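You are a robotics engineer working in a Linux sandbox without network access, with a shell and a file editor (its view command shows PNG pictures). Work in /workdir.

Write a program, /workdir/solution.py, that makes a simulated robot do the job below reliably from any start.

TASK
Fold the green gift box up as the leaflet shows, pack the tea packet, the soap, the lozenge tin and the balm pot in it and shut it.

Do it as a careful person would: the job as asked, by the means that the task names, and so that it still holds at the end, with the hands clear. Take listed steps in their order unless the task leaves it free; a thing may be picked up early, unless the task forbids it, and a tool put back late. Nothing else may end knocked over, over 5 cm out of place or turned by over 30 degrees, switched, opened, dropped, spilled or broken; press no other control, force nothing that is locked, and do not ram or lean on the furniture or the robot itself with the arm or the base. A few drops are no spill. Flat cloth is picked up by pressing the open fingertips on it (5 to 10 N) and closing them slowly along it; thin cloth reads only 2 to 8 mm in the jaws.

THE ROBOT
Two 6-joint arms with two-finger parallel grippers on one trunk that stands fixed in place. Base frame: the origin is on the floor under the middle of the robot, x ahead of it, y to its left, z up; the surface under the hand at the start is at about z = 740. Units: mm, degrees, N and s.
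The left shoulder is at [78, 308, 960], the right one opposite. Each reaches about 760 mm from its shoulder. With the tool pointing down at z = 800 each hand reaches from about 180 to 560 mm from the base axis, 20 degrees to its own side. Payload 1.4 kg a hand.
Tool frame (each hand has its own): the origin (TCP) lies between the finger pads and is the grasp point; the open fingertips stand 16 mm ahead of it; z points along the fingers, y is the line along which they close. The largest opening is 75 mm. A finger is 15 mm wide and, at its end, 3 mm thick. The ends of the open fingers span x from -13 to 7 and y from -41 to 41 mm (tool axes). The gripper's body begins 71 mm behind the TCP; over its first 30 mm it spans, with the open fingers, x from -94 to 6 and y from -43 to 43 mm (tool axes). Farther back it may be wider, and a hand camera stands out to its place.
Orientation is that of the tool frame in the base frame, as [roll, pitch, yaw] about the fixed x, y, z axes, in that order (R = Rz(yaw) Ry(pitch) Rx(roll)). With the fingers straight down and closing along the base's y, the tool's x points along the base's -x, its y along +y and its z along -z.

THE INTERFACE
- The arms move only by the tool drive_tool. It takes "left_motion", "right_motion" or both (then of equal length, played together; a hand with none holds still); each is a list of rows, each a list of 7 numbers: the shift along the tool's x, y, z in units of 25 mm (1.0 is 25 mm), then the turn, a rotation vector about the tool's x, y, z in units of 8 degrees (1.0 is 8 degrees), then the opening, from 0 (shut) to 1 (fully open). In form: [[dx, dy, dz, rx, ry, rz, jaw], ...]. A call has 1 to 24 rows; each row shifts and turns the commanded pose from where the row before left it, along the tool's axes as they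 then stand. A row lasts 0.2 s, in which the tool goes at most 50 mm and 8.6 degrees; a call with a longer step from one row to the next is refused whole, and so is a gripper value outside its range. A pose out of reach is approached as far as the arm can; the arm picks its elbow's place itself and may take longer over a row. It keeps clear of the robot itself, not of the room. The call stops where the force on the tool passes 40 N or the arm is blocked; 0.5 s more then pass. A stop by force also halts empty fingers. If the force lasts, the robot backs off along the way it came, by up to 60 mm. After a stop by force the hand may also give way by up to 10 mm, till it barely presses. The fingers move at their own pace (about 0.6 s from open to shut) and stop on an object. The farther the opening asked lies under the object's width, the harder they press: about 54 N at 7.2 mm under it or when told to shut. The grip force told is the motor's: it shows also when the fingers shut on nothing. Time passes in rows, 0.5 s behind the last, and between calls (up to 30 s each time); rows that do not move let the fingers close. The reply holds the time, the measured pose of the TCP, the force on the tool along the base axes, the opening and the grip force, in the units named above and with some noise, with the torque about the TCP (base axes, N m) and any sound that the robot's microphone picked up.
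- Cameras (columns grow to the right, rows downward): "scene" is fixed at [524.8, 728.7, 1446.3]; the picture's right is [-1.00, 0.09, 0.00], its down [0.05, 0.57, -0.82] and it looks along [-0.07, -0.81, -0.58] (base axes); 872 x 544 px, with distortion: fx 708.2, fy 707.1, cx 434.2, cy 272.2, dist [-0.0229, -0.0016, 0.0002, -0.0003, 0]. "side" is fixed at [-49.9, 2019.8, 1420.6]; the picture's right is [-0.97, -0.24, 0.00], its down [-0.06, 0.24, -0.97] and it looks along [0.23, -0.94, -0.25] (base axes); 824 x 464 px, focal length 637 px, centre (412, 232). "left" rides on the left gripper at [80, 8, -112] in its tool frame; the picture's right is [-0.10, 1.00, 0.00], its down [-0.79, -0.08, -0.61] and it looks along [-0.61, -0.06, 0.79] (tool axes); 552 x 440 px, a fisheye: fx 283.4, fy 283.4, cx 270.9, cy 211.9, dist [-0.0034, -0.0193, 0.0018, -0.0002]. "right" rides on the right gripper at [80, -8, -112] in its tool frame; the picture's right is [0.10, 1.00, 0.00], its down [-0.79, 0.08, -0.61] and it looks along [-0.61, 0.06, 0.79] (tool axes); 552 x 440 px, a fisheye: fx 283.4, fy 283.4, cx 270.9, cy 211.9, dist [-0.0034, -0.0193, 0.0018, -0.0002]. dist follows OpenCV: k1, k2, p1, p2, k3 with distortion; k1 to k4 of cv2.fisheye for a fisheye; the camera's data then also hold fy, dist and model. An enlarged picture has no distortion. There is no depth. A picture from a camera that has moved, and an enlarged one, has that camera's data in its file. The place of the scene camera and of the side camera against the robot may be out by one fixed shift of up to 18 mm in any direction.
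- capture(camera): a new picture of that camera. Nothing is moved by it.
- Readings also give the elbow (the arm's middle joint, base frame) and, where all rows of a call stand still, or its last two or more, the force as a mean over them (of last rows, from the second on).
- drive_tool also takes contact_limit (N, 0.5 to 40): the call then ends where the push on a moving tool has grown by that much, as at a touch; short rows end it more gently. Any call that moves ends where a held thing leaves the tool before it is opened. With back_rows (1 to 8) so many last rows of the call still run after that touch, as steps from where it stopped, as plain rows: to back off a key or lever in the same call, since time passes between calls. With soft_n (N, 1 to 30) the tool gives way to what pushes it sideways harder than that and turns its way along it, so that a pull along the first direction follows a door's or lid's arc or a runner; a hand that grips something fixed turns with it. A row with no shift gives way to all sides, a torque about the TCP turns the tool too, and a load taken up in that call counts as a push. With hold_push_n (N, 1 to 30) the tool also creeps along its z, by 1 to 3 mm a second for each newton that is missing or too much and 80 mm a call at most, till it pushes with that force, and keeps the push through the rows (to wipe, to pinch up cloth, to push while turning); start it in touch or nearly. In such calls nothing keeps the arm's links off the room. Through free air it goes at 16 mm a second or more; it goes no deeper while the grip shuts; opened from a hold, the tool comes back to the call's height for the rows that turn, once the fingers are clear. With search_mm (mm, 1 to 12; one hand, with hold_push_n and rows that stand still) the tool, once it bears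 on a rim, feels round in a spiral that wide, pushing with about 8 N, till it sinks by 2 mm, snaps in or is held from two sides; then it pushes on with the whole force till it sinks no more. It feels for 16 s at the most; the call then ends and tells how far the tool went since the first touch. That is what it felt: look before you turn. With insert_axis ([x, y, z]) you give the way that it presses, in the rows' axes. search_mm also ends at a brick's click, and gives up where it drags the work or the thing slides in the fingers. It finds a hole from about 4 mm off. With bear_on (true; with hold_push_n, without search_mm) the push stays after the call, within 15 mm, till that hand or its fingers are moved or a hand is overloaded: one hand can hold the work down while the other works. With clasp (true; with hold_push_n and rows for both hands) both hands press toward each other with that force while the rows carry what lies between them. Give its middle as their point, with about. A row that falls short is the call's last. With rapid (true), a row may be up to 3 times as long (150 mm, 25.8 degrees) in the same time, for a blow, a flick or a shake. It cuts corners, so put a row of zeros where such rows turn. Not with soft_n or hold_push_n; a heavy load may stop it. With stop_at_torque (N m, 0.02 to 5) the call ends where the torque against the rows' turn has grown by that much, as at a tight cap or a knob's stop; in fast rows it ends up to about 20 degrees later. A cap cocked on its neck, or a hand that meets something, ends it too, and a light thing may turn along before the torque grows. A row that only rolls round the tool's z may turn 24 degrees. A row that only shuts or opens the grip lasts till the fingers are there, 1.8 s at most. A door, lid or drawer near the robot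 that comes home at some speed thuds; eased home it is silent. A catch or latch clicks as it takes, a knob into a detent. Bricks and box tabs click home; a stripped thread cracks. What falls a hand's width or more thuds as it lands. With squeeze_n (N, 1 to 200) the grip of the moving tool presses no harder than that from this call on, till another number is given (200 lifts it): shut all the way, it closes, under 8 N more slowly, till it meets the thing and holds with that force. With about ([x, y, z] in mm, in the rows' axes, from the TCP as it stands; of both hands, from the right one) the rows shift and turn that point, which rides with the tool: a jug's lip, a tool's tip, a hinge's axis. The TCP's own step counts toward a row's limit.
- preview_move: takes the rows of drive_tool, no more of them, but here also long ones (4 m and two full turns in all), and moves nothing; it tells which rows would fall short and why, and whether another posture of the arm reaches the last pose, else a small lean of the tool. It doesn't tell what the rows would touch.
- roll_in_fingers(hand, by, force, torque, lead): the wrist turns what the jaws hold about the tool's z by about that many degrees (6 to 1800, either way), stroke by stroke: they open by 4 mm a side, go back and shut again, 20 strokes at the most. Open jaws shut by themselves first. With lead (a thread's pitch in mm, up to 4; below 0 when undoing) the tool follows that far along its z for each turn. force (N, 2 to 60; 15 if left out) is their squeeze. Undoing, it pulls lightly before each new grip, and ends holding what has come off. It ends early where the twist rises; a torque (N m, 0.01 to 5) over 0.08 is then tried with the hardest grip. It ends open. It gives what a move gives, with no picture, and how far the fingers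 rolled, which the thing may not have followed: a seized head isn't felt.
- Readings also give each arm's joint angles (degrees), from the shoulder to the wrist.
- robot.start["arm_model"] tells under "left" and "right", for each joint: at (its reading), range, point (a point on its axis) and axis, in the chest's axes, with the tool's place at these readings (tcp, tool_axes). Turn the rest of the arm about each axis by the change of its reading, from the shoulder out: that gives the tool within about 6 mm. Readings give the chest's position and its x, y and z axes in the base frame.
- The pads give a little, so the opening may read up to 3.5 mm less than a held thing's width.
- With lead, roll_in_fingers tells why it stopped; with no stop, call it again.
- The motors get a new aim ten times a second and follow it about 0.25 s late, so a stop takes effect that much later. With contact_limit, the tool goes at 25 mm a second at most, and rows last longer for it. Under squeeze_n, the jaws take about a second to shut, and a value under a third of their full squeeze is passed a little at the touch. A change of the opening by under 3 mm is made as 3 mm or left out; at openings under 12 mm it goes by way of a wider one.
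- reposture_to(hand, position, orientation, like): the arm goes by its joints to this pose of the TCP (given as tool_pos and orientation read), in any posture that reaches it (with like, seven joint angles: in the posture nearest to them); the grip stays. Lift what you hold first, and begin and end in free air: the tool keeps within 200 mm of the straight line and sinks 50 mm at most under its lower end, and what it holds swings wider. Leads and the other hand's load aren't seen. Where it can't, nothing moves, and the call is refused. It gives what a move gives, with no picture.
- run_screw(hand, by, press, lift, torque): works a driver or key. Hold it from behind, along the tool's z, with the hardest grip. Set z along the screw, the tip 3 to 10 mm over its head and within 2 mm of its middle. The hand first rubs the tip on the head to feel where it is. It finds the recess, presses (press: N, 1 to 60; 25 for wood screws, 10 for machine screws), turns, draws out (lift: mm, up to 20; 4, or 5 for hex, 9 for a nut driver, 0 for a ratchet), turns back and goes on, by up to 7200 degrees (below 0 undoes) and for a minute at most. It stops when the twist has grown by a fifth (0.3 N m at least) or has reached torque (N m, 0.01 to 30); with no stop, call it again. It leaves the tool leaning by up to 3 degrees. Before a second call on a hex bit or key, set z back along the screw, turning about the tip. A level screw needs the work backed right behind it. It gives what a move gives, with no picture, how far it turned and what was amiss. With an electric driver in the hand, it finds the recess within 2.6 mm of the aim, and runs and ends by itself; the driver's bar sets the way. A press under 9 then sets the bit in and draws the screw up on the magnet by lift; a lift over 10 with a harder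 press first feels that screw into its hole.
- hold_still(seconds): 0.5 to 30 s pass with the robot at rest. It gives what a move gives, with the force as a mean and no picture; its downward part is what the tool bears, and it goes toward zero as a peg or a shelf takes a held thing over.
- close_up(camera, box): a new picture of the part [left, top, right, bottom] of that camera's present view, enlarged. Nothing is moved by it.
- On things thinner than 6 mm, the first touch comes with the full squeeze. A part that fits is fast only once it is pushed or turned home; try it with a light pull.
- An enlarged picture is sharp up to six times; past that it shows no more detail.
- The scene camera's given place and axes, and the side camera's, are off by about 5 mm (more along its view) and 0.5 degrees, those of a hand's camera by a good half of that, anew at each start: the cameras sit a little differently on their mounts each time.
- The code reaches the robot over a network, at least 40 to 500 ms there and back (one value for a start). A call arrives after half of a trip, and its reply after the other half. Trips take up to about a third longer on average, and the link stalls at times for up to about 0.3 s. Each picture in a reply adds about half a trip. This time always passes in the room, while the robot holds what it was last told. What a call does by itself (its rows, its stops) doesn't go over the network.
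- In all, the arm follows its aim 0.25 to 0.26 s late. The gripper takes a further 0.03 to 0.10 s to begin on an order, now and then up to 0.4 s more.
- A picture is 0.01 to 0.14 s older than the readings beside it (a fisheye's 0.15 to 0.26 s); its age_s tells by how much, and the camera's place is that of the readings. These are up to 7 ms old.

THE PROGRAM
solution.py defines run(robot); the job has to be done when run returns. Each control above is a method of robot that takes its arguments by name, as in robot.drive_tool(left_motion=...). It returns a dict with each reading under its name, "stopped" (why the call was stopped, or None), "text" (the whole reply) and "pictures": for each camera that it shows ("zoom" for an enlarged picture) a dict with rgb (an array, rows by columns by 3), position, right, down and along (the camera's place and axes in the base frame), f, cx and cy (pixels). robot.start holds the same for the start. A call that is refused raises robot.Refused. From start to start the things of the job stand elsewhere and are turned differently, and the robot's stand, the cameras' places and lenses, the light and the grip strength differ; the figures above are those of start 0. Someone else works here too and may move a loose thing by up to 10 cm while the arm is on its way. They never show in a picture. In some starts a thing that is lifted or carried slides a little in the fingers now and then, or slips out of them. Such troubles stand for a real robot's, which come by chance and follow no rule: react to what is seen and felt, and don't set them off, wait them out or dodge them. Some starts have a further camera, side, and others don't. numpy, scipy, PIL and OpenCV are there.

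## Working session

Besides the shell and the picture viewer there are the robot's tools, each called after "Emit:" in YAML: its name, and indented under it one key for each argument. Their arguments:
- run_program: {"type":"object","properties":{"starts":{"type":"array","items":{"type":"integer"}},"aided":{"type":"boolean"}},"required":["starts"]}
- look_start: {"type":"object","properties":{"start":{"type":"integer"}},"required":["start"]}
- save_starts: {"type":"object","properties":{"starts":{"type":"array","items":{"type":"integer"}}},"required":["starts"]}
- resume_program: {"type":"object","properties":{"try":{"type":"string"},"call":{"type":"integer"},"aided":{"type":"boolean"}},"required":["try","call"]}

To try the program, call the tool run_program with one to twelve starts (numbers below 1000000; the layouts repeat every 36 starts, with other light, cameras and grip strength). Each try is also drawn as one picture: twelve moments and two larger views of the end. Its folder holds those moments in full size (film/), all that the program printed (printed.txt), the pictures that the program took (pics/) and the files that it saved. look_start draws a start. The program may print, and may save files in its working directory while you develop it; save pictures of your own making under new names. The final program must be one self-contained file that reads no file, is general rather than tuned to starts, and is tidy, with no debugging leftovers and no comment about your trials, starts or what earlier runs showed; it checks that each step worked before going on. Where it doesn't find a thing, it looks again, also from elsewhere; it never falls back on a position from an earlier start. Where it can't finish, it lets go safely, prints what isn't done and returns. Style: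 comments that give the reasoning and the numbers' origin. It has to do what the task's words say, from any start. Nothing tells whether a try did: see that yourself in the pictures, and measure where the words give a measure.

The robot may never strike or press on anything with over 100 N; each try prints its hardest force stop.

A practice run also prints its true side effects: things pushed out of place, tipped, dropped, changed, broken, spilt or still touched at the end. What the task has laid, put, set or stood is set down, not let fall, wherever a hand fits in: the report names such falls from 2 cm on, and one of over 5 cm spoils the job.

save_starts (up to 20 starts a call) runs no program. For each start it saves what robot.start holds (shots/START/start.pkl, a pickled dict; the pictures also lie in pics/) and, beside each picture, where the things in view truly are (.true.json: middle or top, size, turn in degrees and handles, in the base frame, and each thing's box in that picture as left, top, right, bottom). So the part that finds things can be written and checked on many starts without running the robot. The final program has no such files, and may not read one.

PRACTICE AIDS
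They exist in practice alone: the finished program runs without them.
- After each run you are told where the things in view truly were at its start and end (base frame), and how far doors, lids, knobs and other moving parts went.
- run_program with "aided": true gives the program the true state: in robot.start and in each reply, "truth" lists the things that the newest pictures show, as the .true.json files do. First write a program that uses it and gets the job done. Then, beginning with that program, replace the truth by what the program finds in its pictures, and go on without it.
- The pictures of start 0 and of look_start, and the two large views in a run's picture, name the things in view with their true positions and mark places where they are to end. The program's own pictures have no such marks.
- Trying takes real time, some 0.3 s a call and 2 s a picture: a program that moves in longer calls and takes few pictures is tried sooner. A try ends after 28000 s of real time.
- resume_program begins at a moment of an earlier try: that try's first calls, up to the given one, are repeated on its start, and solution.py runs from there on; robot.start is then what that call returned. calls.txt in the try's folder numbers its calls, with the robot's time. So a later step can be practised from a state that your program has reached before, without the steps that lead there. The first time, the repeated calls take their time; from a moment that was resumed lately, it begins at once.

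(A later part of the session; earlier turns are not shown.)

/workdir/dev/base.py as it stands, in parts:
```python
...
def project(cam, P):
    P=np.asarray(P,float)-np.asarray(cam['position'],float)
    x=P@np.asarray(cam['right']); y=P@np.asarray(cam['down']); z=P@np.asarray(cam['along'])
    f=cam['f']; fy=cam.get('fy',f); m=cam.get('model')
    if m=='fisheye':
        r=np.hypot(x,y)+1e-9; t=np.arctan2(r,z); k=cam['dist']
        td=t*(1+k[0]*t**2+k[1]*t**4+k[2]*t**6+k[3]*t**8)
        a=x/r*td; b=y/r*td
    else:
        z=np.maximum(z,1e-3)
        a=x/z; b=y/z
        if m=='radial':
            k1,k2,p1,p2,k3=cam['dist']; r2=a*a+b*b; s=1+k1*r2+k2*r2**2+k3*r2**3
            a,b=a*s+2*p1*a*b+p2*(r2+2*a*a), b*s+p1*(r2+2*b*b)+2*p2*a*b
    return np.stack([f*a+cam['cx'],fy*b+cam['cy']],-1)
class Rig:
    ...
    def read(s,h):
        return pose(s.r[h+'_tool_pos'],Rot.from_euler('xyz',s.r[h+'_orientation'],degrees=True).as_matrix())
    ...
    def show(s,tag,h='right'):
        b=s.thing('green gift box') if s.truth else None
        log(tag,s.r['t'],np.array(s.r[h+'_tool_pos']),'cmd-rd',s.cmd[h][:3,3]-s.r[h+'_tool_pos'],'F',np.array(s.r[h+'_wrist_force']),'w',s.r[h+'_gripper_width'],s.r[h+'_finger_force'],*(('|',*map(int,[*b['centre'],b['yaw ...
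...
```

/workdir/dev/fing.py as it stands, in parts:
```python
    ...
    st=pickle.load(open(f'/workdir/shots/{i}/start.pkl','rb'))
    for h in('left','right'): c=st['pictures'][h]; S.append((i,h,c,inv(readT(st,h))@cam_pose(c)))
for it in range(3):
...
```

```bash
mkdir -p /workdir/src; cd /workdir/src
cat > a_core.py <<'E'
"""Fold the gift box, pack the four goods and shut it."""
from collections import namedtuple

import cv2
import numpy as np
from scipy.optimize import least_squares
from scipy.spatial.transform import Rotation

TABLE = 740.0   # height of the table top, from the task
HALF = 0.8      # half the card's thickness: the jaws read 1.6 mm on it
UP = np.array([0.0, 0.0, 1.0])


class Trouble(Exception):
    """A step could not be done; the text says which."""


# --------------------------------------------------------------------------
# Poses (4 x 4 matrices; mm and degrees)
# --------------------------------------------------------------------------

def unit(v):
    v = np.asarray(v, float)
    return v / (np.linalg.norm(v, axis=-1, keepdims=True) + 1e-12)


def sin(degrees):
    return np.sin(np.radians(degrees))


def cos(degrees):
    return np.cos(np.radians(degrees))


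def heading(x, y):
    return np.degrees(np.arctan2(y, x))


def wrap(degrees, period=360.0):
    return (degrees + period / 2) % period - period / 2


def shift(x, y, z):
    pose = np.eye(4)
    pose[:3, 3] = x, y, z
    return pose


def turn(vector, about=(0, 0, 0)):
    """The turn by a rotation vector about a point."""
    pose = np.eye(4)
    pose[:3, :3] = cv2.Rodrigues(np.radians(np.asarray(vector, float)))[0]
    pose[:3, 3] = about - pose[:3, :3] @ about
    return pose


def turn_of(pose):
    return Rotation.from_matrix(pose[:3, :3]).as_rotvec(degrees=True)


def frame(x, y, z, origin=(0, 0, 0)):
    """The pose with these axes, made square since given axes are rounded."""
    u, _, v = np.linalg.svd(np.column_stack([x, y, z]))
    pose = shift(*origin)
    pose[:3, :3] = u @ v
    return pose


def inv(pose):
    return np.linalg.inv(pose)


def apply(pose, points):
    return np.asarray(points, float) @ pose[:3, :3].T + pose[:3, 3]


def between(a, b, part):
    pose = a @ turn(turn_of(inv(a) @ b) * part)
    pose[:3, 3] += (b - a)[:3, 3] * part
    return pose


def gap(a, b):
    """Distance and angle between two poses."""
    return np.linalg.norm((b - a)[:3, 3]), np.linalg.norm(turn_of(inv(a) @ b))


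def nudge(values, about=(0, 0, 0)):
    """A small shift (first three values) and turn (last three)."""
    return shift(*values[:3]) @ turn(values[3:], about)


def twists(points, directions):
    """Per degree about each axis: how the origin shifts, and the turn in radians."""
    spin = np.radians(np.atleast_2d(directions))
    return np.hstack([np.cross(points, spin), spin])


def nudge_twists(about):
    return np.vstack([np.eye(3, 6), twists(about, np.eye(3))])


# --------------------------------------------------------------------------
# The arms
# --------------------------------------------------------------------------

TIP = np.array([3.0, 0.0, 16.0])   # foremost point of the rounded fingertips
WIDE = 75.0                        # largest opening
WORK = np.array([400.0, -200.0, TABLE])   # any point amid the work: pivot of corrections

# A point of a path: the tool's true pose, the opening (None: as before), and
# the force that the point `at` of the tool is to exert there.
Way = namedtuple("Way", "pose jaw force at", defaults=(None, (0, 0, 0), TIP))


class Arm:
    """One arm: its kinematics, its errors, and what it was last told."""

    JOINTS = [0, 1, 3, 4, 5, 6]   # the third of the seven readings is always zero
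    # Nm per radian, from the joints' lag against the force read while pressing.
    STIFFNESS = np.array([80.0, 80, 80, 10, 10, 10])
    # Degrees by which friction leaves each joint short of its command.
    FRICTION = np.array([0.2, 0.35, 0.3, 0.3, 0.2, 0.25])
    # The elbow is straight at 14 degrees; this keeps some bend in hand.
    LEAST_ELBOW = 30.0

    def __init__(self, name, start):
        self.name = name
        model = start["arm_model"][name]
        chest = np.round(start["chest position"])
        self.home = np.array(model["at"])[self.JOINTS]
        self.limits = np.array(model["range"])[self.JOINTS].T
        self.points = np.array(model["point"])[self.JOINTS] + chest
        self.axes = unit(np.array(model["axis"])[self.JOINTS])
        self.tool = frame(*model["tool_axes"], np.array(model["tcp"]) + chest)
        self.offsets = np.zeros(6)   # true joint angles less their readings
        self.footing = np.eye(4)     # what is left of the error beside those
        self.sag = np.zeros(6)       # steady lag of the joints in free air
        self.drag = np.zeros(6)      # friction that the command now makes up for
        self.joints = self.home
        self.note(start)
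        self.restart()
        self.jaw = min(WIDE, self.width)

    def chain(self, joints):
        """The tool's pose, and a point and the direction of each joint's axis."""
        pose, points, axes = np.eye(4), [], []
        for point, axis, angle in zip(self.points, self.axes, joints - self.home):
            points.append(apply(pose, point))
            axes.append(pose[:3, :3] @ axis)
            pose = pose @ turn(axis * angle, point)
        return pose @ self.tool, np.array(points), np.array(axes)

    def solve(self, pose, joints, margin=0.0):
        """Joint angles for a pose, and by how much (mm) they miss it."""
        low, high = self.limits[0] + margin, self.limits[1] - margin
        if margin:
            low[2] = self.LEAST_ELBOW
        for _ in range(40):
            now, points, axes = self.chain(joints)
            # A radian counts as 200 mm, about the length of the hand.
            miss = np.r_[(pose - now)[:3, 3], 200 * np.radians(turn_of(pose @ inv(now)))]
            if np.linalg.norm(miss) < 0.05:
                break
            slope = np.r_[np.cross(axes, now[:3, 3] - points).T, 200 * axes.T]
            step = np.degrees(slope.T @ np.linalg.solve(slope @ slope.T + 20 * np.eye(6), miss))
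            joints = np.clip(joints + step * min(1, 25 / np.abs(step).max()), low, high)
        return joints, np.linalg.norm(miss)

    def note(self, reply):
        """Take in the readings of a reply."""
        self.reading = shift(*reply[self.name + "_tool_pos"])
        self.reading[:3, :3] = Rotation.from_euler(
            "xyz", reply[self.name + "_orientation"], degrees=True).as_matrix()
        rounded = np.array(reply[self.name + "_joint angles"])[self.JOINTS]
        self.joints = self.solve(self.reading, rounded)[0]
        self.width = reply[self.name + "_gripper_width"]
        self.grip = reply[self.name + "_finger_force"]
        self.force = np.array(reply[self.name + "_wrist_force"])

    def restart(self):
        """At the start and after a stop the commanded pose is the measured one."""
        self.command = self.reading
        self.drag = np.zeros(6)
        self.way = Way(self.pose)

    def true_pose(self, joints):
        return self.footing @ self.chain(joints + self.offsets)[0]

    @property
    def pose(self):
        return self.true_pose(self.joints)

    def posture(self, pose, margin=4.0):
        """True joint angles for a true pose, or None where it is out of reach."""
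        facing = heading(*(pose[:2, 3] - self.points[0, :2]))
        roll = wrap(facing - heading(*pose[:2, 1]) + 90)
        guess = np.array([facing, 20, 90, 70, 90, np.clip(roll, -100, 100)])
        joints, miss = self.solve(inv(self.footing) @ pose, guess, margin)
        return joints if miss < 1 else None

    def reaches(self, *poses):
        return all(self.posture(pose) is not None for pose in poses)

    def outward(self, point):
        """The level direction from this arm's shoulder to a point."""
        return unit((point - self.points[0]) * [1, 1, 0])

    def aim(self, way, before):
        """The pose to command for a way point, and the true joints there.

        The joints are springs, so a force is had by commanding each joint
        beyond its place by its share of the torque.
        """
        joints, _ = self.solve(inv(self.footing) @ way.pose, before, 1.0)
        pose, points, axes = self.chain(joints)
        torque = np.cross(axes, apply(pose, way.at) - points) @ way.force / 1000
        self.drag = np.clip(self.drag + joints - before, -self.FRICTION, self.FRICTION)
        told = joints - self.offsets + np.degrees(torque / self.STIFFNESS) + self.drag + self.sag
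        return self.chain(np.clip(told, *self.limits))[0], joints

    def steps(self, ways, speed, spin):
        """Way points one row apart, at most `speed` mm and `spin` degrees."""
        last, steps = self.way._replace(jaw=self.jaw), []
        for way in ways:
            way = way if isinstance(way, Way) else Way(way)
            way = way._replace(jaw=last.jaw if way.jaw is None else way.jaw)
            far, angle = gap(last.pose, way.pose)
            # 12 N a row moves the command by some 30 mm and 5 degrees.
            push = np.linalg.norm(np.subtract(way.force, last.force))
            count = max(1, int(np.ceil(max(far / speed, angle / spin, push / 12) - 1e-6)))
            for part in np.arange(1, count + 1) / count:
                force = np.multiply(last.force, 1 - part) + np.multiply(way.force, part)
                steps.append(Way(between(last.pose, way.pose, part), way.jaw, force, way.at))
            last = way
        return steps


class Rig:
    """Moves the arms along paths given as true poses."""

    def __init__(self, robot):
        self.robot = robot
        self.left, self.right = (Arm(name, robot.start) for name in ("left", "right"))
        self.arms = (self.left, self.right)
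        self.heard = ""   # the text of the last move's replies, for the sounds in it

    def note(self, reply):
        for arm in self.arms:
            arm.note(reply)
        self.heard += reply["text"]

    def move(self, arm, *ways, **options):
        return self.move_both({arm: ways}, **options)

    def move_both(self, paths, speed=40.0, spin=8.0, **options):
        """Play the arms' paths together. False where the move was stopped."""
        self.heard = ""
        steps = {arm: arm.steps(ways, speed, spin) for arm, ways in paths.items()}
        joints = {arm: arm.solve(inv(arm.footing) @ arm.way.pose, arm.joints + arm.offsets)[0]
                  for arm in paths}
        rows = {arm: [] for arm in paths}
        for index in range(max(map(len, steps.values()))):
            aims = {}
            for arm in paths:
                arm.way = steps[arm][min(index, len(steps[arm]) - 1)]
                arm.jaw = arm.way.jaw
                aims[arm], joints[arm] = arm.aim(arm.way, joints[arm])
            # The interface refuses rows of over 50 mm or 8.6 degrees.
            parts = 1 + int(max(np.divide(gap(arm.command, aims[arm]), (49, 8.5)).max()
                                for arm in paths))
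            for arm in paths:
                for left in range(parts, 0, -1):
                    pose = between(arm.command, aims[arm], 1 / left)
                    step, arm.command = inv(arm.command) @ pose, pose
                    row = np.r_[step[:3, 3] / 25, turn_of(step) / 8, np.clip(arm.jaw / WIDE, 0, 1)]
                    rows[arm].append(row.tolist())
        for first in range(0, len(rows[arm]), 24):
            motions = {arm.name + "_motion": rows[arm][first:first + 24] for arm in paths}
            reply = self.robot.drive_tool(**motions, **options)
            self.note(reply)
            if reply["stopped"]:
                for arm in paths:
                    arm.restart()
                return False
        return True

    def settle(self, arm, within=1.0):
        """In free air: take out what the tool still lies off its way point."""
        for _ in range(2):
            if gap(arm.pose, arm.way.pose)[0] < within:
                return
            now = arm.joints + arm.offsets
            lag = arm.solve(inv(arm.footing) @ arm.way.pose, now, 1.0)[0] - now
            arm.sag = np.clip(arm.sag + 0.8 * lag, -2, 2)
            self.move(arm, arm.way)

    def route(self, arm, goal, height, jaw=None):
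        """Way points up to `height`, across and down to the goal."""
        ends = [shift(0, 0, max(0.0, height - pose[2, 3])) @ pose for pose in (arm.way.pose, goal)]
        there = arm.posture(goal, 1.0)
        if there is None:
            raise Trouble(f"the {arm.name} hand does not reach {np.round(goal[:3, 3])}")
        here = arm.joints + arm.offsets
        ways = [Way(ends[0])] if ends[0][2, 3] > arm.way.pose[2, 3] + 1 else []
        # Turning as the joints would keeps the wrist's roll within its range.
        count = 1 + int(np.abs(there - here).max() / 40)
        for part in np.arange(1, count + 1) / count:
            pose = arm.footing @ arm.chain(here + (there - here) * part)[0]
            pose[:3, 3] = between(*ends, part)[:3, 3]
            ways.append(Way(pose, jaw))
        return ways + [Way(goal, jaw)]

    def travel(self, arm, goal, height, jaw=None):
        return self.move(arm, *self.route(arm, goal, height, jaw), speed=45)


E
cat > b_box.py <<'E'
# --------------------------------------------------------------------------
# The blank
# --------------------------------------------------------------------------
# Its own axes: origin amid the base, y toward the lid, z up. The outlines were
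# measured in close-ups of the flat blank. A fold's angle is 0 when flat and 90
# in the finished box.

Panel = namedtuple("Panel", "parent hinge out outline")


def make_panels():
    """Each panel's parent, the middle of its fold, the way it points, its outline."""
    def both(half):
        return half + [(-x, y) for x, y in half[::-1]]

    panels = {
        "base": (None, (0, 0), (1, 0), both([(86.3, -75.6), (86.3, 75.6)])),
        "front": ("base", (0, -75.6), (0, -1), both([(87.2, -124), (87.2, -75.6)])),
        "top": ("front", (0, -124), (0, -1), both([(84.3, -130), (84.3, -124)])),
        "inner": ("top", (0, -130), (0, -1), both(
            [(28.7, -176.7), (31, -179.4), (63, -179.4), (65.3, -176.7), (80.5, -176.7),
             (84.3, -130)])),
        "back": ("base", (0, 75.6), (0, 1), both([(87.2, 75.6), (87.2, 124.3)])),
        "lid": ("back", (0, 124.3), (0, 1), both([(82.4, 124.3), (82.4, 267.3)])),
        "tuck": ("lid", (0, 267.3), (0, 1), both([(77.4, 267.3), (66.5, 308.6)])),
    }
    for side, s in (("right ", 1), ("left ", -1)):
        for name, parent, (x, y), out, outline in (
            ("side", "base", (86.3, 0), (s, 0),
             [(86.3, -72.7), (134.6, -72.7), (134.6, 72.7), (86.3, 72.7)]),
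            ("front ear", side + "side", (110, -72.7), (0, -1),
             [(88.4, -132.8), (123, -132.8), (132.5, -113.7), (132.5, -72.7), (88.4, -72.7)]),
            ("back ear", side + "side", (110, 72.7), (0, 1),
             [(88.4, 72.7), (132.5, 72.7), (132.5, 108.5), (123, 127.8), (88.4, 127.8)]),
            ("wing", "lid", (82.4, 210), (s, 0),
             [(82.4, 130), (88, 132), (95, 137), (104, 146), (115, 160), (124.4, 175),
              (124.4, 245.3), (82.4, 260.6)]),
        ):
            panels[side + name] = (parent, (s * x, y), out, [(s * u, v) for u, v in outline][::s])
    return {name: Panel(parent, np.r_[hinge, 0.0], np.r_[out, 0.0], np.array(outline, float))
            for name, (parent, hinge, out, outline) in panels.items()}


PANELS = make_panels()
NAMES = list(PANELS)
FOLDS = NAMES[1:]
# The two slots in the base, clockwise since they are holes.
SLOTS = [np.array([(a, -72.2), (a, -67.8), (b, -67.8), (b, -72.2)])
         for a, b in ((30, 63), (-63, -30))]


def lineage(name):
    """The folds between the base and a panel."""
    return [] if name == "base" else lineage(PANELS[name].parent) + [name]


MOVED_BY = np.array([[fold in lineage(name) for fold in FOLDS] for name in NAMES])


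def within(outline, points):
    """Which points lie inside a polygon."""
    a, b = outline, np.roll(outline, -1, 0)
    x, y = points[:, 0, None], points[:, 1, None]
    across = (a[:, 1] > y) != (b[:, 1] > y)
    reach = a[:, 0] + (b[:, 0] - a[:, 0]) * (y - a[:, 1]) / (b[:, 1] - a[:, 1] + 1e-12)
    return (across & (x < reach)).sum(1) % 2 == 1


def cut_edges(spacing=4.0):
    """Points on all cut edges of the flat blank, their outward normals and panels."""
    points, normals, owners = [], [], []
    for owner, outline in [*enumerate(p.outline for p in PANELS.values()), *((0, s) for s in SLOTS)]:
        for a, b in zip(outline, np.roll(outline, -1, 0)):
            count = int((np.linalg.norm(b - a) - 2) / spacing)
            along = unit(b - a)
            for k in range(count):
                points.append([*((a + b) / 2 + along * spacing * (k - (count - 1) / 2)), 0])
                normals.append([along[1], -along[0], 0])
                owners.append(owner)
    points, normals, owners = map(np.array, (points, normals, owners))
    joined = np.any([within(p.outline, points + 0.3 * normals) for p in PANELS.values()], 0)
    return points[~joined], normals[~joined], owners[~joined]


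EDGE_POINTS, EDGE_NORMALS, EDGE_OWNERS = cut_edges()


def panel_poses(pose, angles):
    """For each panel, the pose that takes its flat outline to where it is."""
    poses = {"base": pose}
    for name, angle in zip(FOLDS, angles):
        panel = PANELS[name]
        poses[name] = poses[panel.parent] @ turn(np.cross(panel.out, UP) * angle, panel.hinge)
    return np.array(list(poses.values()))


def showing_edges(poses, eye, focal, chosen):
    """Of the chosen edge points, those at which green ends as seen from `eye`.

    That is where no panel hides the point, and either no panel lies behind it
    or the card's brown core shows at least a pixel wide. Gives the points, the
    directions along their edges, and their indices.
    """
    index = np.flatnonzero(chosen)
    own = poses[EDGE_OWNERS[index]]
    points = np.einsum("nij,nj->ni", own[:, :3, :3], EDGE_POINTS[index]) + own[:, :3, 3]
    normals = np.einsum("nij,nj->ni", own[:, :3, :3], EDGE_NORMALS[index])
    sight = unit(eye - points)
    slant = (own[:, :3, 2] * sight).sum(1)
    faces = own[:, :3, 2] * np.sign(slant)[:, None]
    points = points + HALF * faces
    per_mm = focal / np.linalg.norm(eye - points, axis=1)
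    core = 2 * HALF * (normals * sight).sum(1) * per_mm > 1
    along = np.cross(faces, normals)
    beside = points + unit(np.cross(along, sight)) * (2 / per_mm)[:, None]
    hidden = np.abs(slant) < 0.1   # a face seen edge-on shows no green
    backed = np.zeros(len(index), bool)
    for k, (pose, panel) in enumerate(zip(poses, PANELS.values())):
        start, ends = (eye - pose[:3, 3]) @ pose[:3, :3], (beside - pose[:3, 3]) @ pose[:3, :3]
        part = start[2] / (start[2] - ends[:, 2] + 1e-9)
        hit = within(panel.outline, start + (ends - start) * part[:, None])
        hit &= (part > 0) & (EDGE_OWNERS[index] != k)
        hidden |= hit & (part < 1.01)
        backed |= hit
    shows = ~hidden & (core | ~backed)
    return points[shows], along[shows], index[shows]


E
cat > c_see.py <<'E'
# --------------------------------------------------------------------------
# Pictures
# --------------------------------------------------------------------------

# One open finger's outline in its hand's picture, as lines in tool axes with the
# number of points to take on each; averaged from pictures of both hands.
FINGER_LINES = [((6.7, 57.3, -45.7), (6.1, 44.2, -12.9), 10),
                ((6.1, 44.2, -12.9), (5.5, 40.2, 12.8), 8),
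                ((4.9, 39.6, 15.7), (4.3, 38.0, 15.9), 3),
                ((2.5, 37.5, 15.9), (-7.4, 37.0, 13.7), 3),
                ((-7.4, 37.0, 13.7), (-41.1, 38.1, -28.2), 12)]


def corners(xs, ys, zs):
    return [(x, y, z) for x in xs for y in ys for z in zs]


def hand_parts(width):
    """Corners (tool axes) of the two fingers, the gripper's body and the wrist."""
    fingers = [corners((-9, 6), (s * width / 2, s * (width / 2 + 3)), [16])
               + corners((-62, 7), (s * width / 2, s * (width / 2 + 23)), [-54]) for s in (1, -1)]
    return [np.array(part, float) for part in (
        *fingers, corners((-100, 9), (-60, 60), (-54, -80)), corners((-85, 0), (-42, 42), (-80, -260)))]


class Picture:
    """A picture and its lens. `pose` is the camera's as given, until it is corrected."""

    DIRECTIONS = 12   # edge directions told apart

    def __init__(self, data):
        self.data = data
        self.rgb = np.asarray(data["rgb"], np.float32)
        self.given = frame(data["right"], data["down"], data["along"], data["position"])
        self.pose = self.given
        self.clear = np.ones(self.rgb.shape[:2], np.uint8)   # 0 where the robot is in the way
        self.green = cv2.GaussianBlur(self.rgb[..., 1] - self.rgb[..., 0], (0, 0), 0.6)
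        # The card has a fifth to a third more green than red; wood has less.
        self.card = ((self.green > 0.14 * self.rgb[..., 1] + 2)
                     & (self.rgb[..., 1] > 0.95 * self.rgb[..., 2]))

    def pixels(self, points, pose=None):
        """Columns and rows at which points of the base frame show."""
        pose = self.pose if pose is None else pose
        x, y, z = np.moveaxis((points - pose[:3, 3]) @ pose[:3, :3], -1, 0)
        data = self.data
        k = data.get("dist")
        if data.get("model") == "fisheye":
            off = np.hypot(x, y) + 1e-9
            angle = np.minimum(np.arctan2(off, z), 1.7)
            scale = angle * np.polyval([*k[3::-1], 1], angle ** 2) / off
        else:
            scale = 1 / np.maximum(z, 1.0)
            if k is not None:
                scale *= np.polyval([k[1], k[0], 1], np.minimum((x * x + y * y) * scale ** 2, 2))
        return np.stack([data["f"] * x * scale + data["cx"] - 0.5,
                         data.get("fy", data["f"]) * y * scale + data["cy"] - 0.5], -1)

    def edge_pixels(self, points, along, pose=None):
        """Where edge points show, and the edges' normals in the picture."""
        at = self.pixels(points, pose)
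        run = unit(self.pixels(points + 0.1 * along, pose) - at)
        return at, np.stack([-run[..., 1], run[..., 0]], -1)

    @staticmethod
    def sample(image, at):
        """The image at a grid of pixels, 0 outside it."""
        at = at.astype(np.float32)
        return cv2.remap(image, at[..., 0], at[..., 1], cv2.INTER_LINEAR)

    def cells(self, at):
        """Rows and columns for looking pixels up; what is outside goes to the border."""
        size = self.clear.shape
        return tuple(np.clip(np.round(at[..., 1 - k]), 0, size[k] - 1).astype(int) for k in (0, 1))

    def mask_robot(self, arms):
        """Mark the border and what the hands and forearms hide."""
        self.clear[:] = 1
        for arm in arms:
            pose = arm.pose
            _, points, _ = arm.chain(arm.joints + arm.offsets)
            cube = np.array(corners(*[(-35, 35)] * 3))
            links = [np.vstack([points[k] + cube, points[k + 1] + cube]) for k in (1, 2)]
            for part in [apply(pose, part) for part in hand_parts(arm.width)] + links:
                # Midpoints too, since a fisheye bends straight edges.
                part = ((part[:, None] + part) / 2).reshape(-1, 3)
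                part = part[unit(part - self.pose[:3, 3]) @ self.pose[:3, 2] > 0.1]
                if len(part) > 2:
                    cv2.fillConvexPoly(self.clear, cv2.convexHull(self.pixels(part).astype(np.int32)), 0)
        if self.data.get("model") == "fisheye":
            rows, columns = np.indices(self.clear.shape)
            # The corners beyond this radius are black.
            self.clear[np.hypot(columns - self.data["cx"], rows - self.data["cy"]) > self.data["f"]] = 0
        self.clear = cv2.erode(self.clear, np.ones((9, 9)), borderValue=0)

    def map_edges(self):
        """For each direction, every pixel's distance to where green ends that way."""
        near = np.ones((5, 5), np.uint8)
        level = np.maximum(cv2.dilate(self.green, near), 6) / (cv2.dilate(np.uint8(self.card), near) + 1e-6)
        fall = [-cv2.Sobel(self.green, cv2.CV_32F, *order) / 8 / level for order in ((1, 0), (0, 1))]
        # An edge loses at least a sixth of the green from one pixel to the next.
        edges = cv2.Canny(*(np.int16(1000 * np.clip(f, -5, 5)) for f in fall), 130, 190, L2gradient=True) > 0
        facing = heading(*fall)
        step = 360 / self.DIRECTIONS
        self.distances = np.array([
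            cv2.distanceTransform(np.uint8(~(edges & (np.abs(wrap(facing - k * step)) < step))), cv2.DIST_L2, 3)
            for k in range(self.DIRECTIONS)])

    def edge_distance(self, at, normals):
        """Distance to the nearest like edge, and whether the place can be seen."""
        direction = np.round(heading(normals[..., 0], normals[..., 1]) * self.DIRECTIONS / 360)
        cells = self.cells(at)
        return self.distances[(direction.astype(int) % self.DIRECTIONS, *cells)], self.clear[cells] > 0

    def steepest_fall(self, image, at, normals, reach):
        """Along each normal: where the image falls most, and its values before and after."""
        steps = np.arange(-reach - 1.5, reach + 1.6, 0.25)
        profile = self.sample(image, at[:, None] + normals[:, None] * steps[:, None])
        fall = cv2.blur(profile[:, 3:-9] - profile[:, 9:-3], (3, 1))
        best, rows = fall.argmax(1), np.arange(len(at))
        return steps[6:-6][best], profile[rows, best], profile[rows, best + 12]


def find_mount(picture, mount):
    """A hand camera's true place on its hand, from the outline of the open fingers.

    None where they do not stand out dark against what lies behind them.
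    """
    points, along = [], []
    for a, b, count in FINGER_LINES:
        points += [np.add(a, np.subtract(b, a) * (k + 0.5) / count) for k in range(count)]
        along += [unit(np.subtract(b, a))] * count
    points = np.vstack([points, np.multiply(points, (1, -1, 1))])
    along = np.vstack([along, np.multiply(along, (-1, 1, -1))])
    darkness, error = -picture.rgb.max(2), np.zeros(6)
    for reach in (22, 12, 6, 3, 2):
        at, normals = picture.edge_pixels(points, along, mount @ nudge(error))
        offset, inside, outside = picture.steepest_fall(darkness, at, normals, reach)
        found, sharp = at + normals * offset[:, None], outside < 1.2 * inside - 3

        def misses(values):
            miss = ((picture.pixels(points, mount @ nudge(values)) - found) * normals).sum(1)
            return np.r_[miss * sharp, values[:3] / 8, values[3:] / 0.6]

        fit = least_squares(misses, error, loss="cauchy", f_scale=max(0.5, reach / 5))
        error = fit.x
    return mount @ nudge(error) if np.mean(sharp & (np.abs(fit.fun[:-6]) < 1)) > 0.8 else None


# --------------------------------------------------------------------------
# Following the blank, and the arms' errors along with it
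# --------------------------------------------------------------------------

class Tracker:
    """A Kalman filter that is fed the blank's edges as the cameras show them.

    The hands lie up to 15 mm and 5 degrees off their readings. The blank is a
    known shape on a known plane, so every picture of it also tells about those
    errors, and they are part of the state.
    """

    PLACE = slice(0, 3)     # the base's x, y and heading
    ANGLES = slice(3, 17)   # the folds
    SCENE = slice(17, 23)   # the scene camera's shift and turn
    # For each arm: six joint offsets, six values of passing play, its footing.
    ARMS = {"left": 23, "right": 41}
    PLAY = np.array([0.15, 0.15, 0.2, 0.3, 0.3, 0.3])   # scatter between pictures, degrees

    def __init__(self, rig):
        self.rig = rig
        self.state = np.zeros(59)
        arm = np.r_[[1.0, 1.5, 2, 2, 2.5, 2], self.PLAY, [2.0] * 3, [0.4] * 3]
        self.spread = np.diag(np.r_[[20.0, 20, 4], [0.3] * 14, [12.0] * 3, [0.5] * 3, arm, arm] ** 2)
        pictures = rig.robot.start["pictures"]
        self.given_mounts = {arm.name: inv(arm.reading) @ Picture(pictures[arm.name]).given
                             for arm in rig.arms}
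        self.mounts = {}

    @property
    def pose(self):
        x, y, yaw = self.state[self.PLACE]
        return shift(x, y, TABLE + HALF) @ turn(UP * yaw)

    def poses(self):
        return panel_poses(self.pose, self.state[self.ANGLES])

    def angle(self, fold):
        return self.state[3 + FOLDS.index(fold)]

    def doubt(self, fold):
        return np.sqrt(self.spread.diagonal()[3 + FOLDS.index(fold)])

    def fold_frame(self, fold):
        """Origin amid the fold, y along it, x the way its flap points when flat."""
        panel = PANELS[fold]
        return (self.poses()[NAMES.index(panel.parent)]
                @ frame(panel.out, np.cross(UP, panel.out), UP, panel.hinge))

    def forget(self, first, values, doubts):
        part = slice(first, first + len(values))
        self.state[part] = values
        self.spread[part, :] = self.spread[:, part] = 0
        self.spread[part, part] = np.diag(np.square(doubts))

    def expect(self, fold, angle=None, doubt=3.0):
        """Say what a fold's angle should be after a move (None: as it was)."""
        self.forget(3 + FOLDS.index(fold), [self.angle(fold) if angle is None else angle], [doubt])

    def expect_place(self, pose=None, doubt=8.0):
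        """Say where the base should be after a move (None: where it was)."""
        pose = self.pose if pose is None else pose
        self.forget(0, [*pose[:2, 3], heading(*pose[:2, 0])], [doubt, doubt, doubt / 3])

    def place_camera(self, picture, arm):
        """Correct a picture's pose. Gives its part of the state and that part's twists."""
        for each in self.rig.arms:
            errors = self.state[self.ARMS[each.name]:]
            each.offsets, each.footing = errors[:6] + errors[6:12], nudge(errors[12:18], WORK)
        if arm is None:
            picture.pose = nudge(self.state[self.SCENE], picture.given[:3, 3]) @ picture.given
            return self.SCENE, nudge_twists(picture.pose[:3, 3])
        given = self.given_mounts[arm.name]
        joints = arm.solve(picture.given @ inv(given), arm.joints)[0]
        tool, points, axes = arm.chain(joints + arm.offsets)
        picture.pose = arm.footing @ tool @ self.mounts.get(arm.name, given)
        first = self.ARMS[arm.name]
        return slice(first, first + 18), np.vstack([twists(points, axes)] * 2 + [nudge_twists(WORK)])

    def prepare(self, data, arm=None):
        picture = Picture(data)
        if arm and arm.name not in self.mounts and arm.width > WIDE - 0.6:
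            mount = find_mount(picture, self.given_mounts[arm.name])
            if mount is not None:
                self.mounts[arm.name] = mount
        self.place_camera(picture, arm)
        picture.mask_robot(self.rig.arms)
        return picture

    def capture(self, arm=None):
        """A new picture from an arm's camera, or else from the scene camera."""
        name = arm.name if arm else "scene"
        return self.prepare(self.rig.robot.capture(camera=name)["pictures"][name], arm)

    def close_up(self, points):
        """The part of the scene camera's view that holds the points, enlarged."""
        whole = Picture(self.rig.robot.start["pictures"]["scene"])
        self.place_camera(whole, None)
        at, size = whole.pixels(points), np.array(whole.clear.shape[::-1])
        low = np.clip(at.min(0) - 20, 0, size - 60)
        box = [int(v) for v in (*low, *np.clip(at.max(0) + 20, low + 50, size - 1))]
        return self.prepare(self.rig.robot.close_up(camera="scene", box=box)["pictures"]["zoom"])

    def outline(self):
        """All corners of all panels."""
        return np.vstack([apply(pose, np.c_[panel.outline, np.zeros(len(panel.outline))])
                          for pose, panel in zip(self.poses(), PANELS.values())])

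    def look(self, arm=None):
        """Take a picture and learn from it. False where it does not fit the blank."""
        return self.learn(self.capture(arm) if arm else self.close_up(self.outline()), arm)

    def edges(self, picture, chosen=True):
        return showing_edges(self.poses(), picture.pose[:3, 3], picture.data["f"],
                             np.broadcast_to(chosen, len(EDGE_OWNERS)))

    def find_flat_blank(self, picture):
        """Match the flat outline to the green in a plan view. Gives the share that fits."""
        cell = 5.0
        x, y = np.meshgrid(np.arange(-250, 1150, cell), np.arange(-950, 950, cell))
        at = picture.pixels(np.stack([x, y, np.full_like(x, TABLE)], -1))
        # Green speaks for the blank, bare table against it, hidden places say nothing.
        plan = picture.sample(np.float32(np.where(picture.card, 1, -1) * picture.clear), at)
        best = (-np.inf,)
        for yaw in range(0, 360, 3):
            stencil = np.zeros((131, 131), np.float32)
            for panel in PANELS.values():
                outline = panel.outline @ turn(UP * yaw)[:2, :2].T / cell + 65
                cv2.fillPoly(stencil, [np.int32(np.round(outline))], 1)
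            _, score, _, (column, row) = cv2.minMaxLoc(cv2.matchTemplate(plan, stencil, cv2.TM_CCORR))
            best = max(best, (score / stencil.sum(), x[0, column + 65], y[row + 65, 0], yaw))
        self.forget(0, best[1:], [15, 15, 3])
        return best[0]

    def search_place(self, picture, chosen, reach):
        """Slide and turn the model over the table to where most edges agree."""
        while reach > 2:
            points, along, _ = self.edges(picture, chosen)
            at, normals = picture.edge_pixels(points, along)
            seen = picture.edge_distance(at, normals)[1]
            if seen.sum() < 10:
                return
            points, normals, middle = points[seen], normals[seen], points[seen].mean(0)
            steps = np.linspace(-1, 1, 13)
            slides = np.array(corners(steps, steps, [0.0]))
            slack = 1.5 + reach / 5 * picture.data["f"] / np.linalg.norm(points - picture.pose[:3, 3], axis=1)
            best = (-np.inf,)
            for spin in steps:
                turned = turn(UP * spin * reach / 3, middle)
                distance, clear = picture.edge_distance(
                    picture.pixels(apply(turned, points) + reach * slides[:, None]), normals)
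                # Where the edges leave a choice, the smaller change wins.
                scores = ((np.maximum(0, 1 - distance / slack) * clear).sum(1)
                          - 2 * (np.square(slides).sum(1) + spin ** 2))
                if scores.max() > best[0]:
                    best = scores.max(), shift(*reach * slides[scores.argmax()]) @ turned @ self.pose
            self.state[self.PLACE] = *best[1][:2, 3], self.state[2] + turn_of(best[1] @ inv(self.pose))[2]
            reach /= 4

    def search_angle(self, picture, k, chosen, expected, doubt):
        """Swing fold k to where most of the chosen edges agree."""
        step = max(1.0, doubt / 8)
        best = (-np.inf,)
        for angle in np.arange(max(-20, expected - 3 * doubt), min(170, expected + 3 * doubt), step):
            self.state[3 + k] = angle
            points, along, _ = self.edges(picture, chosen)
            distance, clear = picture.edge_distance(*picture.edge_pixels(points, along))
            score = (np.maximum(-0.2, 1 - distance / (2 + step)) * clear).sum()
            best = max(best, (score - ((angle - expected) / doubt) ** 2, angle))
        self.state[3 + k] = best[1]

    def learn(self, picture, arm=None):
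        """Fit the state to a picture. False, with nothing changed, where it does not fit."""
        if arm:
            self.forget(self.ARMS[arm.name] + 6, np.zeros(6), self.PLAY)
        before, weight = self.state.copy(), np.linalg.inv(self.spread)
        part, camera = self.place_camera(picture, arm)
        picture.map_edges()

        # Coarse: the place from the panels that are known, then the others in turn.
        doubts = np.sqrt(self.spread.diagonal())
        unsure = doubts[self.ANGLES] > 4
        drift = np.zeros((len(self.state), 2))
        drift[:2], drift[part] = np.eye(2), -(camera[:, :3] + np.cross(camera[:, 3:], self.pose[:3, 3]))[:, :2]
        reach = 3 * np.sqrt((drift.T @ self.spread @ drift).diagonal().max())
        self.search_place(picture, ~(MOVED_BY & unsure).any(1)[EDGE_OWNERS], max(reach, 6))
        for k in np.flatnonzero(unsure):
            unsure[k] = False
            panels = MOVED_BY[:, k] & ~(MOVED_BY & unsure).any(1)
            self.search_angle(picture, k, panels[EDGE_OWNERS], before[3 + k], doubts[3 + k])

        # Fine: Gauss-Newton steps on the distances to the edges, in pixels.
        for reach in (8, 6, 4, 3, 2, 2, 2):
            points, along, index = self.edges(picture)
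            at, normals = picture.edge_pixels(points, along)
            seen = picture.edge_distance(at, normals)[1]
            if seen.sum() < 25:
                agree = np.zeros(1)
                break
            points, index, at, normals = points[seen], index[seen], at[seen], normals[seen]
            offset, inside, outside = picture.steepest_fall(picture.green, at, normals, reach)
            found = (inside > 5) & (outside < 0.5 * inside)
            agree = found & (np.abs(offset) < 1.2)
            pull = np.stack([((picture.pixels(points + 0.1 * e) - at) * normals).sum(1) * 10
                             for e in np.eye(3)], 1)
            wrench = np.hstack([pull, np.cross(points, pull)])
            folds = np.array([self.fold_frame(fold) for fold in FOLDS])
            slope = np.zeros((len(points), len(self.state)))
            slope[:, self.PLACE] = wrench @ nudge_twists(self.pose[:3, 3])[[0, 1, 5]].T
            slope[:, self.ANGLES] = (wrench @ twists(folds[:, :3, 3], -folds[:, :3, 1]).T
                                     * MOVED_BY[EDGE_OWNERS[index]])
            slope[:, part] = -wrench @ camera.T
            trust = found / (1 + (offset / (reach / 3)) ** 2)
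            total = weight + slope.T @ (slope * trust[:, None])
            self.state += np.linalg.solve(total, slope.T @ (trust * offset) + weight @ (before - self.state))
            part, camera = self.place_camera(picture, arm)

        self.agreement = int(agree.sum()), len(agree)
        if agree.sum() < 25 or agree.mean() < 0.55:
            self.state = before
            self.place_camera(picture, arm)
            return False
        self.spread = np.linalg.inv(total)
        return True


E
cat > y_draw.py <<'E'
def overlay(tr, pic, scale=1.5):
    im=cv2.resize(np.uint8(pic.rgb[:,:,::-1]),None,fx=scale,fy=scale,interpolation=cv2.INTER_CUBIC).copy()
    cs,_=cv2.findContours(pic.clear,cv2.RETR_LIST,cv2.CHAIN_APPROX_SIMPLE)
    cv2.drawContours(im,[np.int32(c*scale) for c in cs],-1,(255,128,0),1)
    p,al,_=tr.edges(pic); at,n=pic.edge_pixels(p,al)
    if not hasattr(pic,'distances'): pic.map_edges()
    d,seen=pic.edge_distance(at,n)
    if seen.any():
        off,i,o=pic.steepest_fall(pic.green,at[seen],n[seen],2); ok=(i>5)&(o<.5*i)&(np.abs(off)<1.2)
        for u,k in zip(at[seen],ok): cv2.circle(im,tuple(int(v) for v in (u+.5)*scale),2,(0,255,255) if k else (0,0,255),-1)
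    return im
TRUE={'front':'front wall','top':'wall top','inner':'inner wall','back':'back wall','tuck':'lid flap','right wing':'right lid wing','left wing':'left lid wing'}
SHORT={f:(''.join(w[0] for w in f.split()) if ' ' in f else f[:3]) for f in FOLDS}
def true_box(truth):
    th={t['name']:t for t in truth}; b=th.get('green gift box')
    if b is None: return None
    A=[(0,0)];B=[b['centre'][:2]]
    for n,p in [('front wall',(0,-75.6)),('right side',(86.3,0)),('left side',(-86.3,0)),('back wall',(0,75.6))]:
        if 'green gift box '+n in th: A.append(p); B.append(th['green gift box '+n]['pivot'][:2])
    A=np.array(A,float);B=np.array(B,float); a=A-A.mean(0); bb=B-B.mean(0)
    y0=np.radians(b['yaw']); w=15000
    yaw=np.degrees(np.arctan2((a[:,0]*bb[:,1]-a[:,1]*bb[:,0]).sum()+w*np.sin(y0),(a*bb).sum()+w*np.cos(y0)))
    return np.r_[B.mean(0)-turn(UP*yaw)[:2,:2]@A.mean(0),yaw%360]
def true_angles(truth):
    th={t['name']:t for t in truth}
    return {f:th['green gift box '+TRUE.get(f,f)]['now'] for f in FOLDS if 'green gift box '+TRUE.get(f,f) in th}
E
cat > off.py <<'E'
import glob,pickle,os,sys,time,json
for _f in sorted(glob.glob('/workdir/src/[a-y]_*.py')): exec(compile(open(_f).read(),_f,'exec'))
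np.set_printoptions(precision=1,suppress=True,linewidth=200)
def load(f):
    k=pickle.load(open(f+'.pkl','rb')); k['cam']['rgb']=cv2.imread(f+'.png')[:,:,::-1].copy(); return k
class Fake:
    def __init__(s,start): s.start=start
def shot(i):
    st=pickle.load(open(f'/workdir/shots/{i}/start.pkl','rb')); th={}
    for f in glob.glob(f'/workdir/shots/{i}/pics/*.true.json'):
        for t in json.load(open(f))['things']: th.setdefault(t['name'],t)
    return st,list(th.values())
def mosaic(ims,cols=3,W=1700):
    w=W//cols; ims=[cv2.resize(i,(w,int(w*i.shape[0]/i.shape[1])),interpolation=cv2.INTER_AREA) for i in ims]; H=max(i.shape[0] for i in ims)
    ims=[np.pad(i,((0,H-i.shape[0]),(0,0),(0,0))) for i in ims]
    while len(ims)%cols: ims.append(ims[0]*0)
    cv2.imwrite('/tmp/a.png',np.vstack([np.hstack(ims[i:i+cols]) for i in range(0,len(ims),cols)]))
E
cat > t1.py <<'E'
from off import *
ims=[]
for i in range(36):
    st,truth=shot(i); rig=Rig(Fake(st)); tr=Tracker(rig); t=time.time()
    p=tr.prepare(st['pictures']['scene']); sc=tr.find_flat_blank(p); t1=time.time(); ok=tr.learn(p); e=tr.state[:3]-true_box(truth); e[2]=wrap(e[2])
    print(i,round(sc,2),ok,tr.agreement,e,round(t1-t,1),round(time.time()-t1,1),end=' | ' if i%2==0 else '\n')
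    if i in(0,2,20,22,32,34): ims.append(overlay(tr,p))
mosaic(ims)
E
python3 t1.py
```

```text
0 0.9 True (338, 341) [ 8.7  7.9 -0.4] 0.2 0.3 | 1 0.91 True (334, 340) [10.7 -4.3 -0.1] 0.2 0.3
2 0.82 True (318, 338) [6.8 3.3 0.4] 0.1 0.2 | 3 0.83 True (339, 344) [2.4 6.7 0.1] 0.2 0.3
4 0.85 True (340, 346) [-5.8 -9.1  0.1] 0.2 0.3 | 5 0.93 True (340, 345) [8.2 8.  0.1] 0.2 0.3
6 0.89 True (338, 341) [ -5.8 -10.3   0.2] 0.2 0.3 | 7 0.88 True (343, 345) [  7.7 -11.1  -0. ] 0.1 0.3
8 0.86 True (338, 339) [11.5 -1.7  0.1] 0.2 0.3 | 9 0.82 True (339, 344) [ 2.6  3.6 -0.1] 0.2 0.2
10 0.87 True (305, 310) [-20.1  -5.7  -0.6] 0.2 0.3 | 11 0.91 True (339, 347) [ 6.2 -0.4 -0.2] 0.2 0.3
12 0.9 True (336, 343) [-6.8 -3.4  0.2] 0.1 0.3 | 13 0.77 True (293, 294) [ -2.4 -10.    0.1] 0.1 0.2
14 0.8 True (285, 287) [-13.4   2.3  -0.1] 0.1 0.2 | 15 0.89 True (338, 344) [-5.   7.5  0.6] 0.2 0.3
16 0.86 True (339, 339) [ 1.5  4.7 -0.3] 0.1 0.3 | 17 0.87 True (341, 346) [ 4.9  9.8 -0.6] 0.2 0.3
18 0.87 True (312, 331) [-4.3  5.4  0.4] 0.2 0.2 | 19 0.84 True (273, 305) [2.6 8.7 0.1] 0.1 0.2
20 0.85 True (234, 236) [-4.9 -4.4 -0.4] 0.2 0.2 | 21 0.89 True (341, 346) [-6.1 -4.9 -0.4] 0.2 0.3
22 0.83 True (342, 345) [ 0.3  9.  -0. ] 0.2 0.3 | 23 0.94 True (340, 344) [10.9 11.1 -0. ] 0.1 0.3
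24 0.87 True (306, 307) [ 13.5 -10.3   0.6] 0.2 0.3 | 25 0.91 True (314, 328) [-9.6  5.4 -0. ] 0.1 0.2
26 0.82 True (284, 285) [-6.7 -9.1 -0. ] 0.2 0.3 | 27 0.87 True (338, 339) [ 3.6 -1.5 -0.1] 0.2 0.3
28 0.89 True (332, 336) [-7.4 -1.1 -0.2] 0.2 0.3 | 29 0.8 True (307, 308) [-3.9  2.4  0.5] 0.2 0.2
30 0.9 True (330, 337) [-13.   10.    0.7] 0.1 0.3 | 31 0.85 True (336, 341) [ 1.9  3.9 -0.1] 0.2 0.3
32 0.45 True (193, 220) [-8.3  1.2  0.1] 0.1 0.2 | 33 0.82 True (314, 334) [-17.8   3.4   0.2] 0.2 0.3
34 0.75 True (279, 279) [-4.3  7.6 -0. ] 0.2 0.2 | 35 0.87 True (337, 344) [-12.1  -2.5  -0.1] 0.1 0.3
```

View /tmp/a.png

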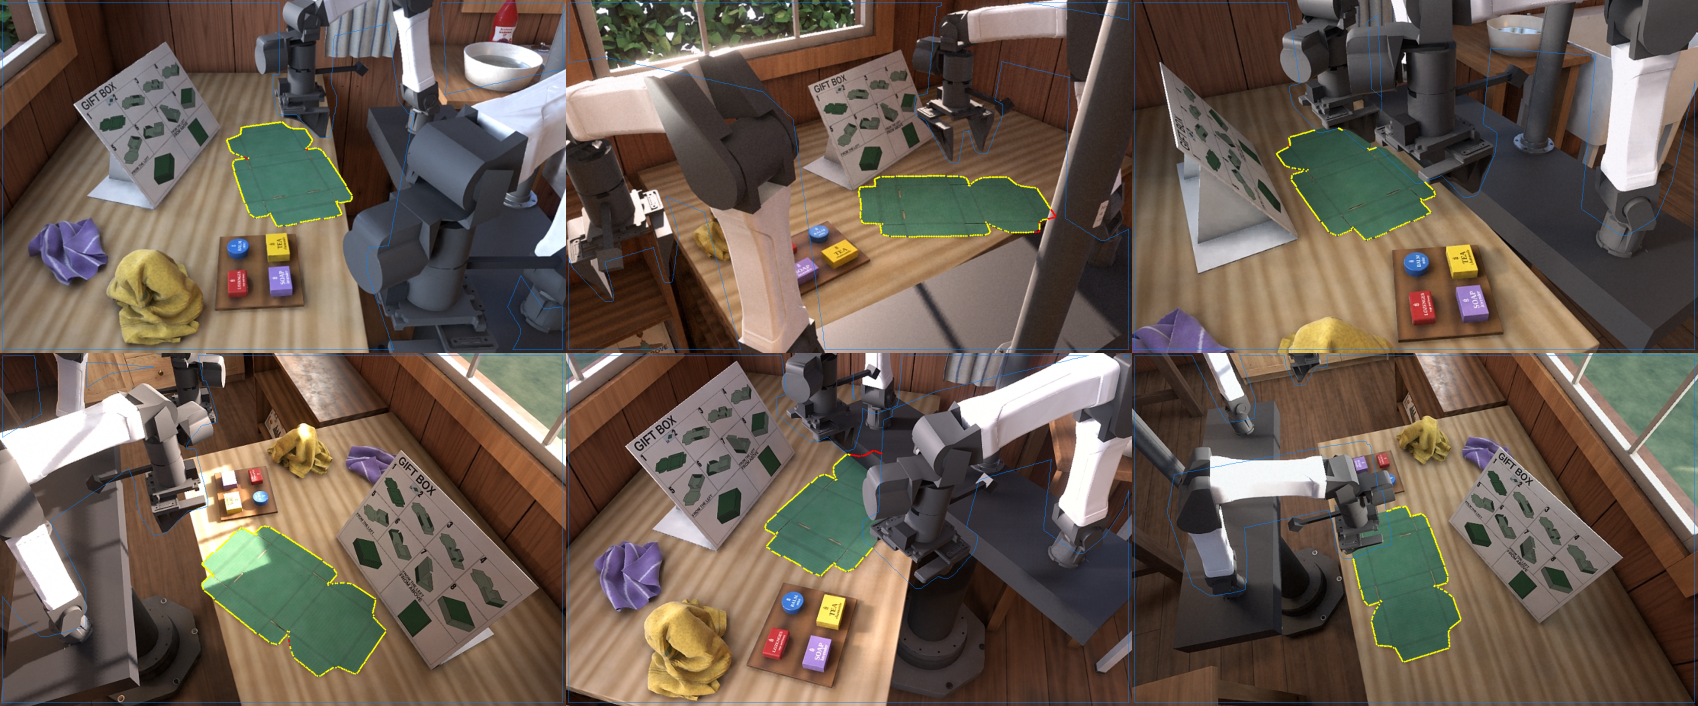

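```bash
cd /workdir/src; cat > t2.py <<'E'
from off import *
ims=[]
for i in(25,):
    st,truth=shot(i); rig=Rig(Fake(st)); tr=Tracker(rig)
    p=tr.prepare(st['pictures']['scene']); sc=tr.find_flat_blank(p); tr.learn(p)
    for arm in(rig.right,rig.left):
        for f in sorted(glob.glob(f'/workdir/runs/007_start{i}/c{arm.name}*.pkl'))[:9]:
            k=load(f[:-4]); rig.note(k['r']); t=time.time(); p=tr.prepare(k['cam'],arm); rel=inv(tr.pose)@arm.pose; ok=tr.learn(p,arm); e=tr.state[:3]-true_box(truth)
            print(f[-11:-4],ok,tr.agreement,arm.name in tr.mounts,e,'innov',(inv(tr.pose)@arm.pose-rel)[:3,3],round(time.time()-t,1))
        ims.append(overlay(tr,p))
st,truth=shot(6); rig=Rig(Fake(st)); tr=Tracker(rig); arm=rig.right
p=tr.prepare(st['pictures']['scene']); sc=tr.find_flat_blank(p); tr.learn(p)
for f in ['015_start6/l0','015_start6/l1']+[f'016_start6/l{i}' for i in range(4)]:
    k=load('/workdir/runs/'+f); rig.note(k['r']); b=true_box(k['truth'])
    if f[2]=='6': tr.expect_place(shift(b[0]+8,b[1]-8,0)@turn(UP*(b[2]+3))); tr.expect('right side',45,15)
    t=time.time(); p=tr.prepare(k['cam'],arm); ok=tr.learn(p,arm)
    print(f,ok,tr.agreement,tr.state[:3]-b,round(tr.angle('right side'),1),true_angles(k['truth'])['right side'],(arm.pose-arm.reading)[:3,3],round(time.time()-t,1))
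    if f[-1]=='2': ims.append(overlay(tr,p))
mosaic(ims)
E
python3 t2.py
```

```text
right00 True (123, 134) True [-0.7  3.9 -0.1] innov [ 7.6 -7.3  1.6] 0.2
right01 True (180, 186) True [-0.3  3.6 -0.1] innov [ 2.3 -0.5 -1.9] 0.2
right02 True (137, 140) True [-0.4  2.1 -0.1] innov [-2.8 -1.6  0.4] 0.2
right03 True (115, 123) True [ 0.9  4.2 -0.1] innov [ 1.8  1.  -2.8] 0.2
right04 True (155, 160) True [ 2.1  5.5 -0.1] innov [1.7 1.3 1.7] 0.2
right05 True (226, 233) True [ 2.4  4.9 -0.1] innov [ 1.  -0.5 -0.4] 0.2
right06 True (97, 101) True [-0.4  6.7 -0.1] innov [-1.1  2.5 -0.5] 0.1
right07 True (132, 133) True [-0.3  6.5 -0.1] innov [ 2.3 -1.7 -0.7] 0.1
right08 True (183, 195) True [ 0.5  7.2 -0.1] innov [-1.4  2.1  0.5] 0.2
cleft00 True (132, 135) True [ 1.7  5.3 -0.4] innov [  2.3 -22.7  -7.6] 0.2
cleft01 True (113, 119) True [ 2.   5.1 -0.4] innov [-6.8  4.1  2.3] 0.1
cleft02 True (186, 190) True [ 1.5  6.4 -0.4] innov [-2.4 -1.5  0.8] 0.2
cleft03 True (164, 183) True [ 0.4  7.4 -0.3] innov [ 0.2 -4.4 -3.7] 0.1
cleft04 True (223, 233) True [ 0.1  7.  -0.2] innov [ 1.1  0.6 -0.1] 0.2
cleft05 True (246, 248) True [ 0.1  5.1 -0.1] innov [-2.8  0.2 -1. ] 0.1
cleft06 True (181, 198) True [ 0.1  4.9 -0.1] innov [-0.1 -2.9 -0.6] 0.1
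cleft07 True (109, 109) True [ 0.   4.9 -0. ] innov [ 0.3  2.8 -1.2] 0.1
cleft08 True (259, 263) True [-0.   4.3  0. ] innov [ 1.4  0.2 -1.4] 0.2
015_start6/l0 True (92, 95) [-2.4 -0.1 -0. ] 0.1 0.0 [ 0.9 -2.   1.9] 0.2
015_start6/l1 True (79, 82) [-2.   0.2 -0.1] 0.1 0.0 [ 0.7 -1.9  1.6] 0.1
016_start6/l0 True (94, 104) [ 2.2 -4.2 -0.3] 6.8 54.0 [ 3.6 -4.2  0.3] 0.2
016_start6/l1 True (113, 114) [   3.5   -3.4 -359.6] 53.3 54.0 [ 5.3 -4.8  1.1] 0.2
016_start6/l2 True (93, 100) [   3.7   -6.4 -360. ] 72.8 72.8 [ 5.7 -5.3  1.1] 0.2
016_start6/l3 True (81, 86) [   4.6   -5.4 -359.5] 53.7 55.6 [ 6.2 -6.2  1.2] 0.2
```

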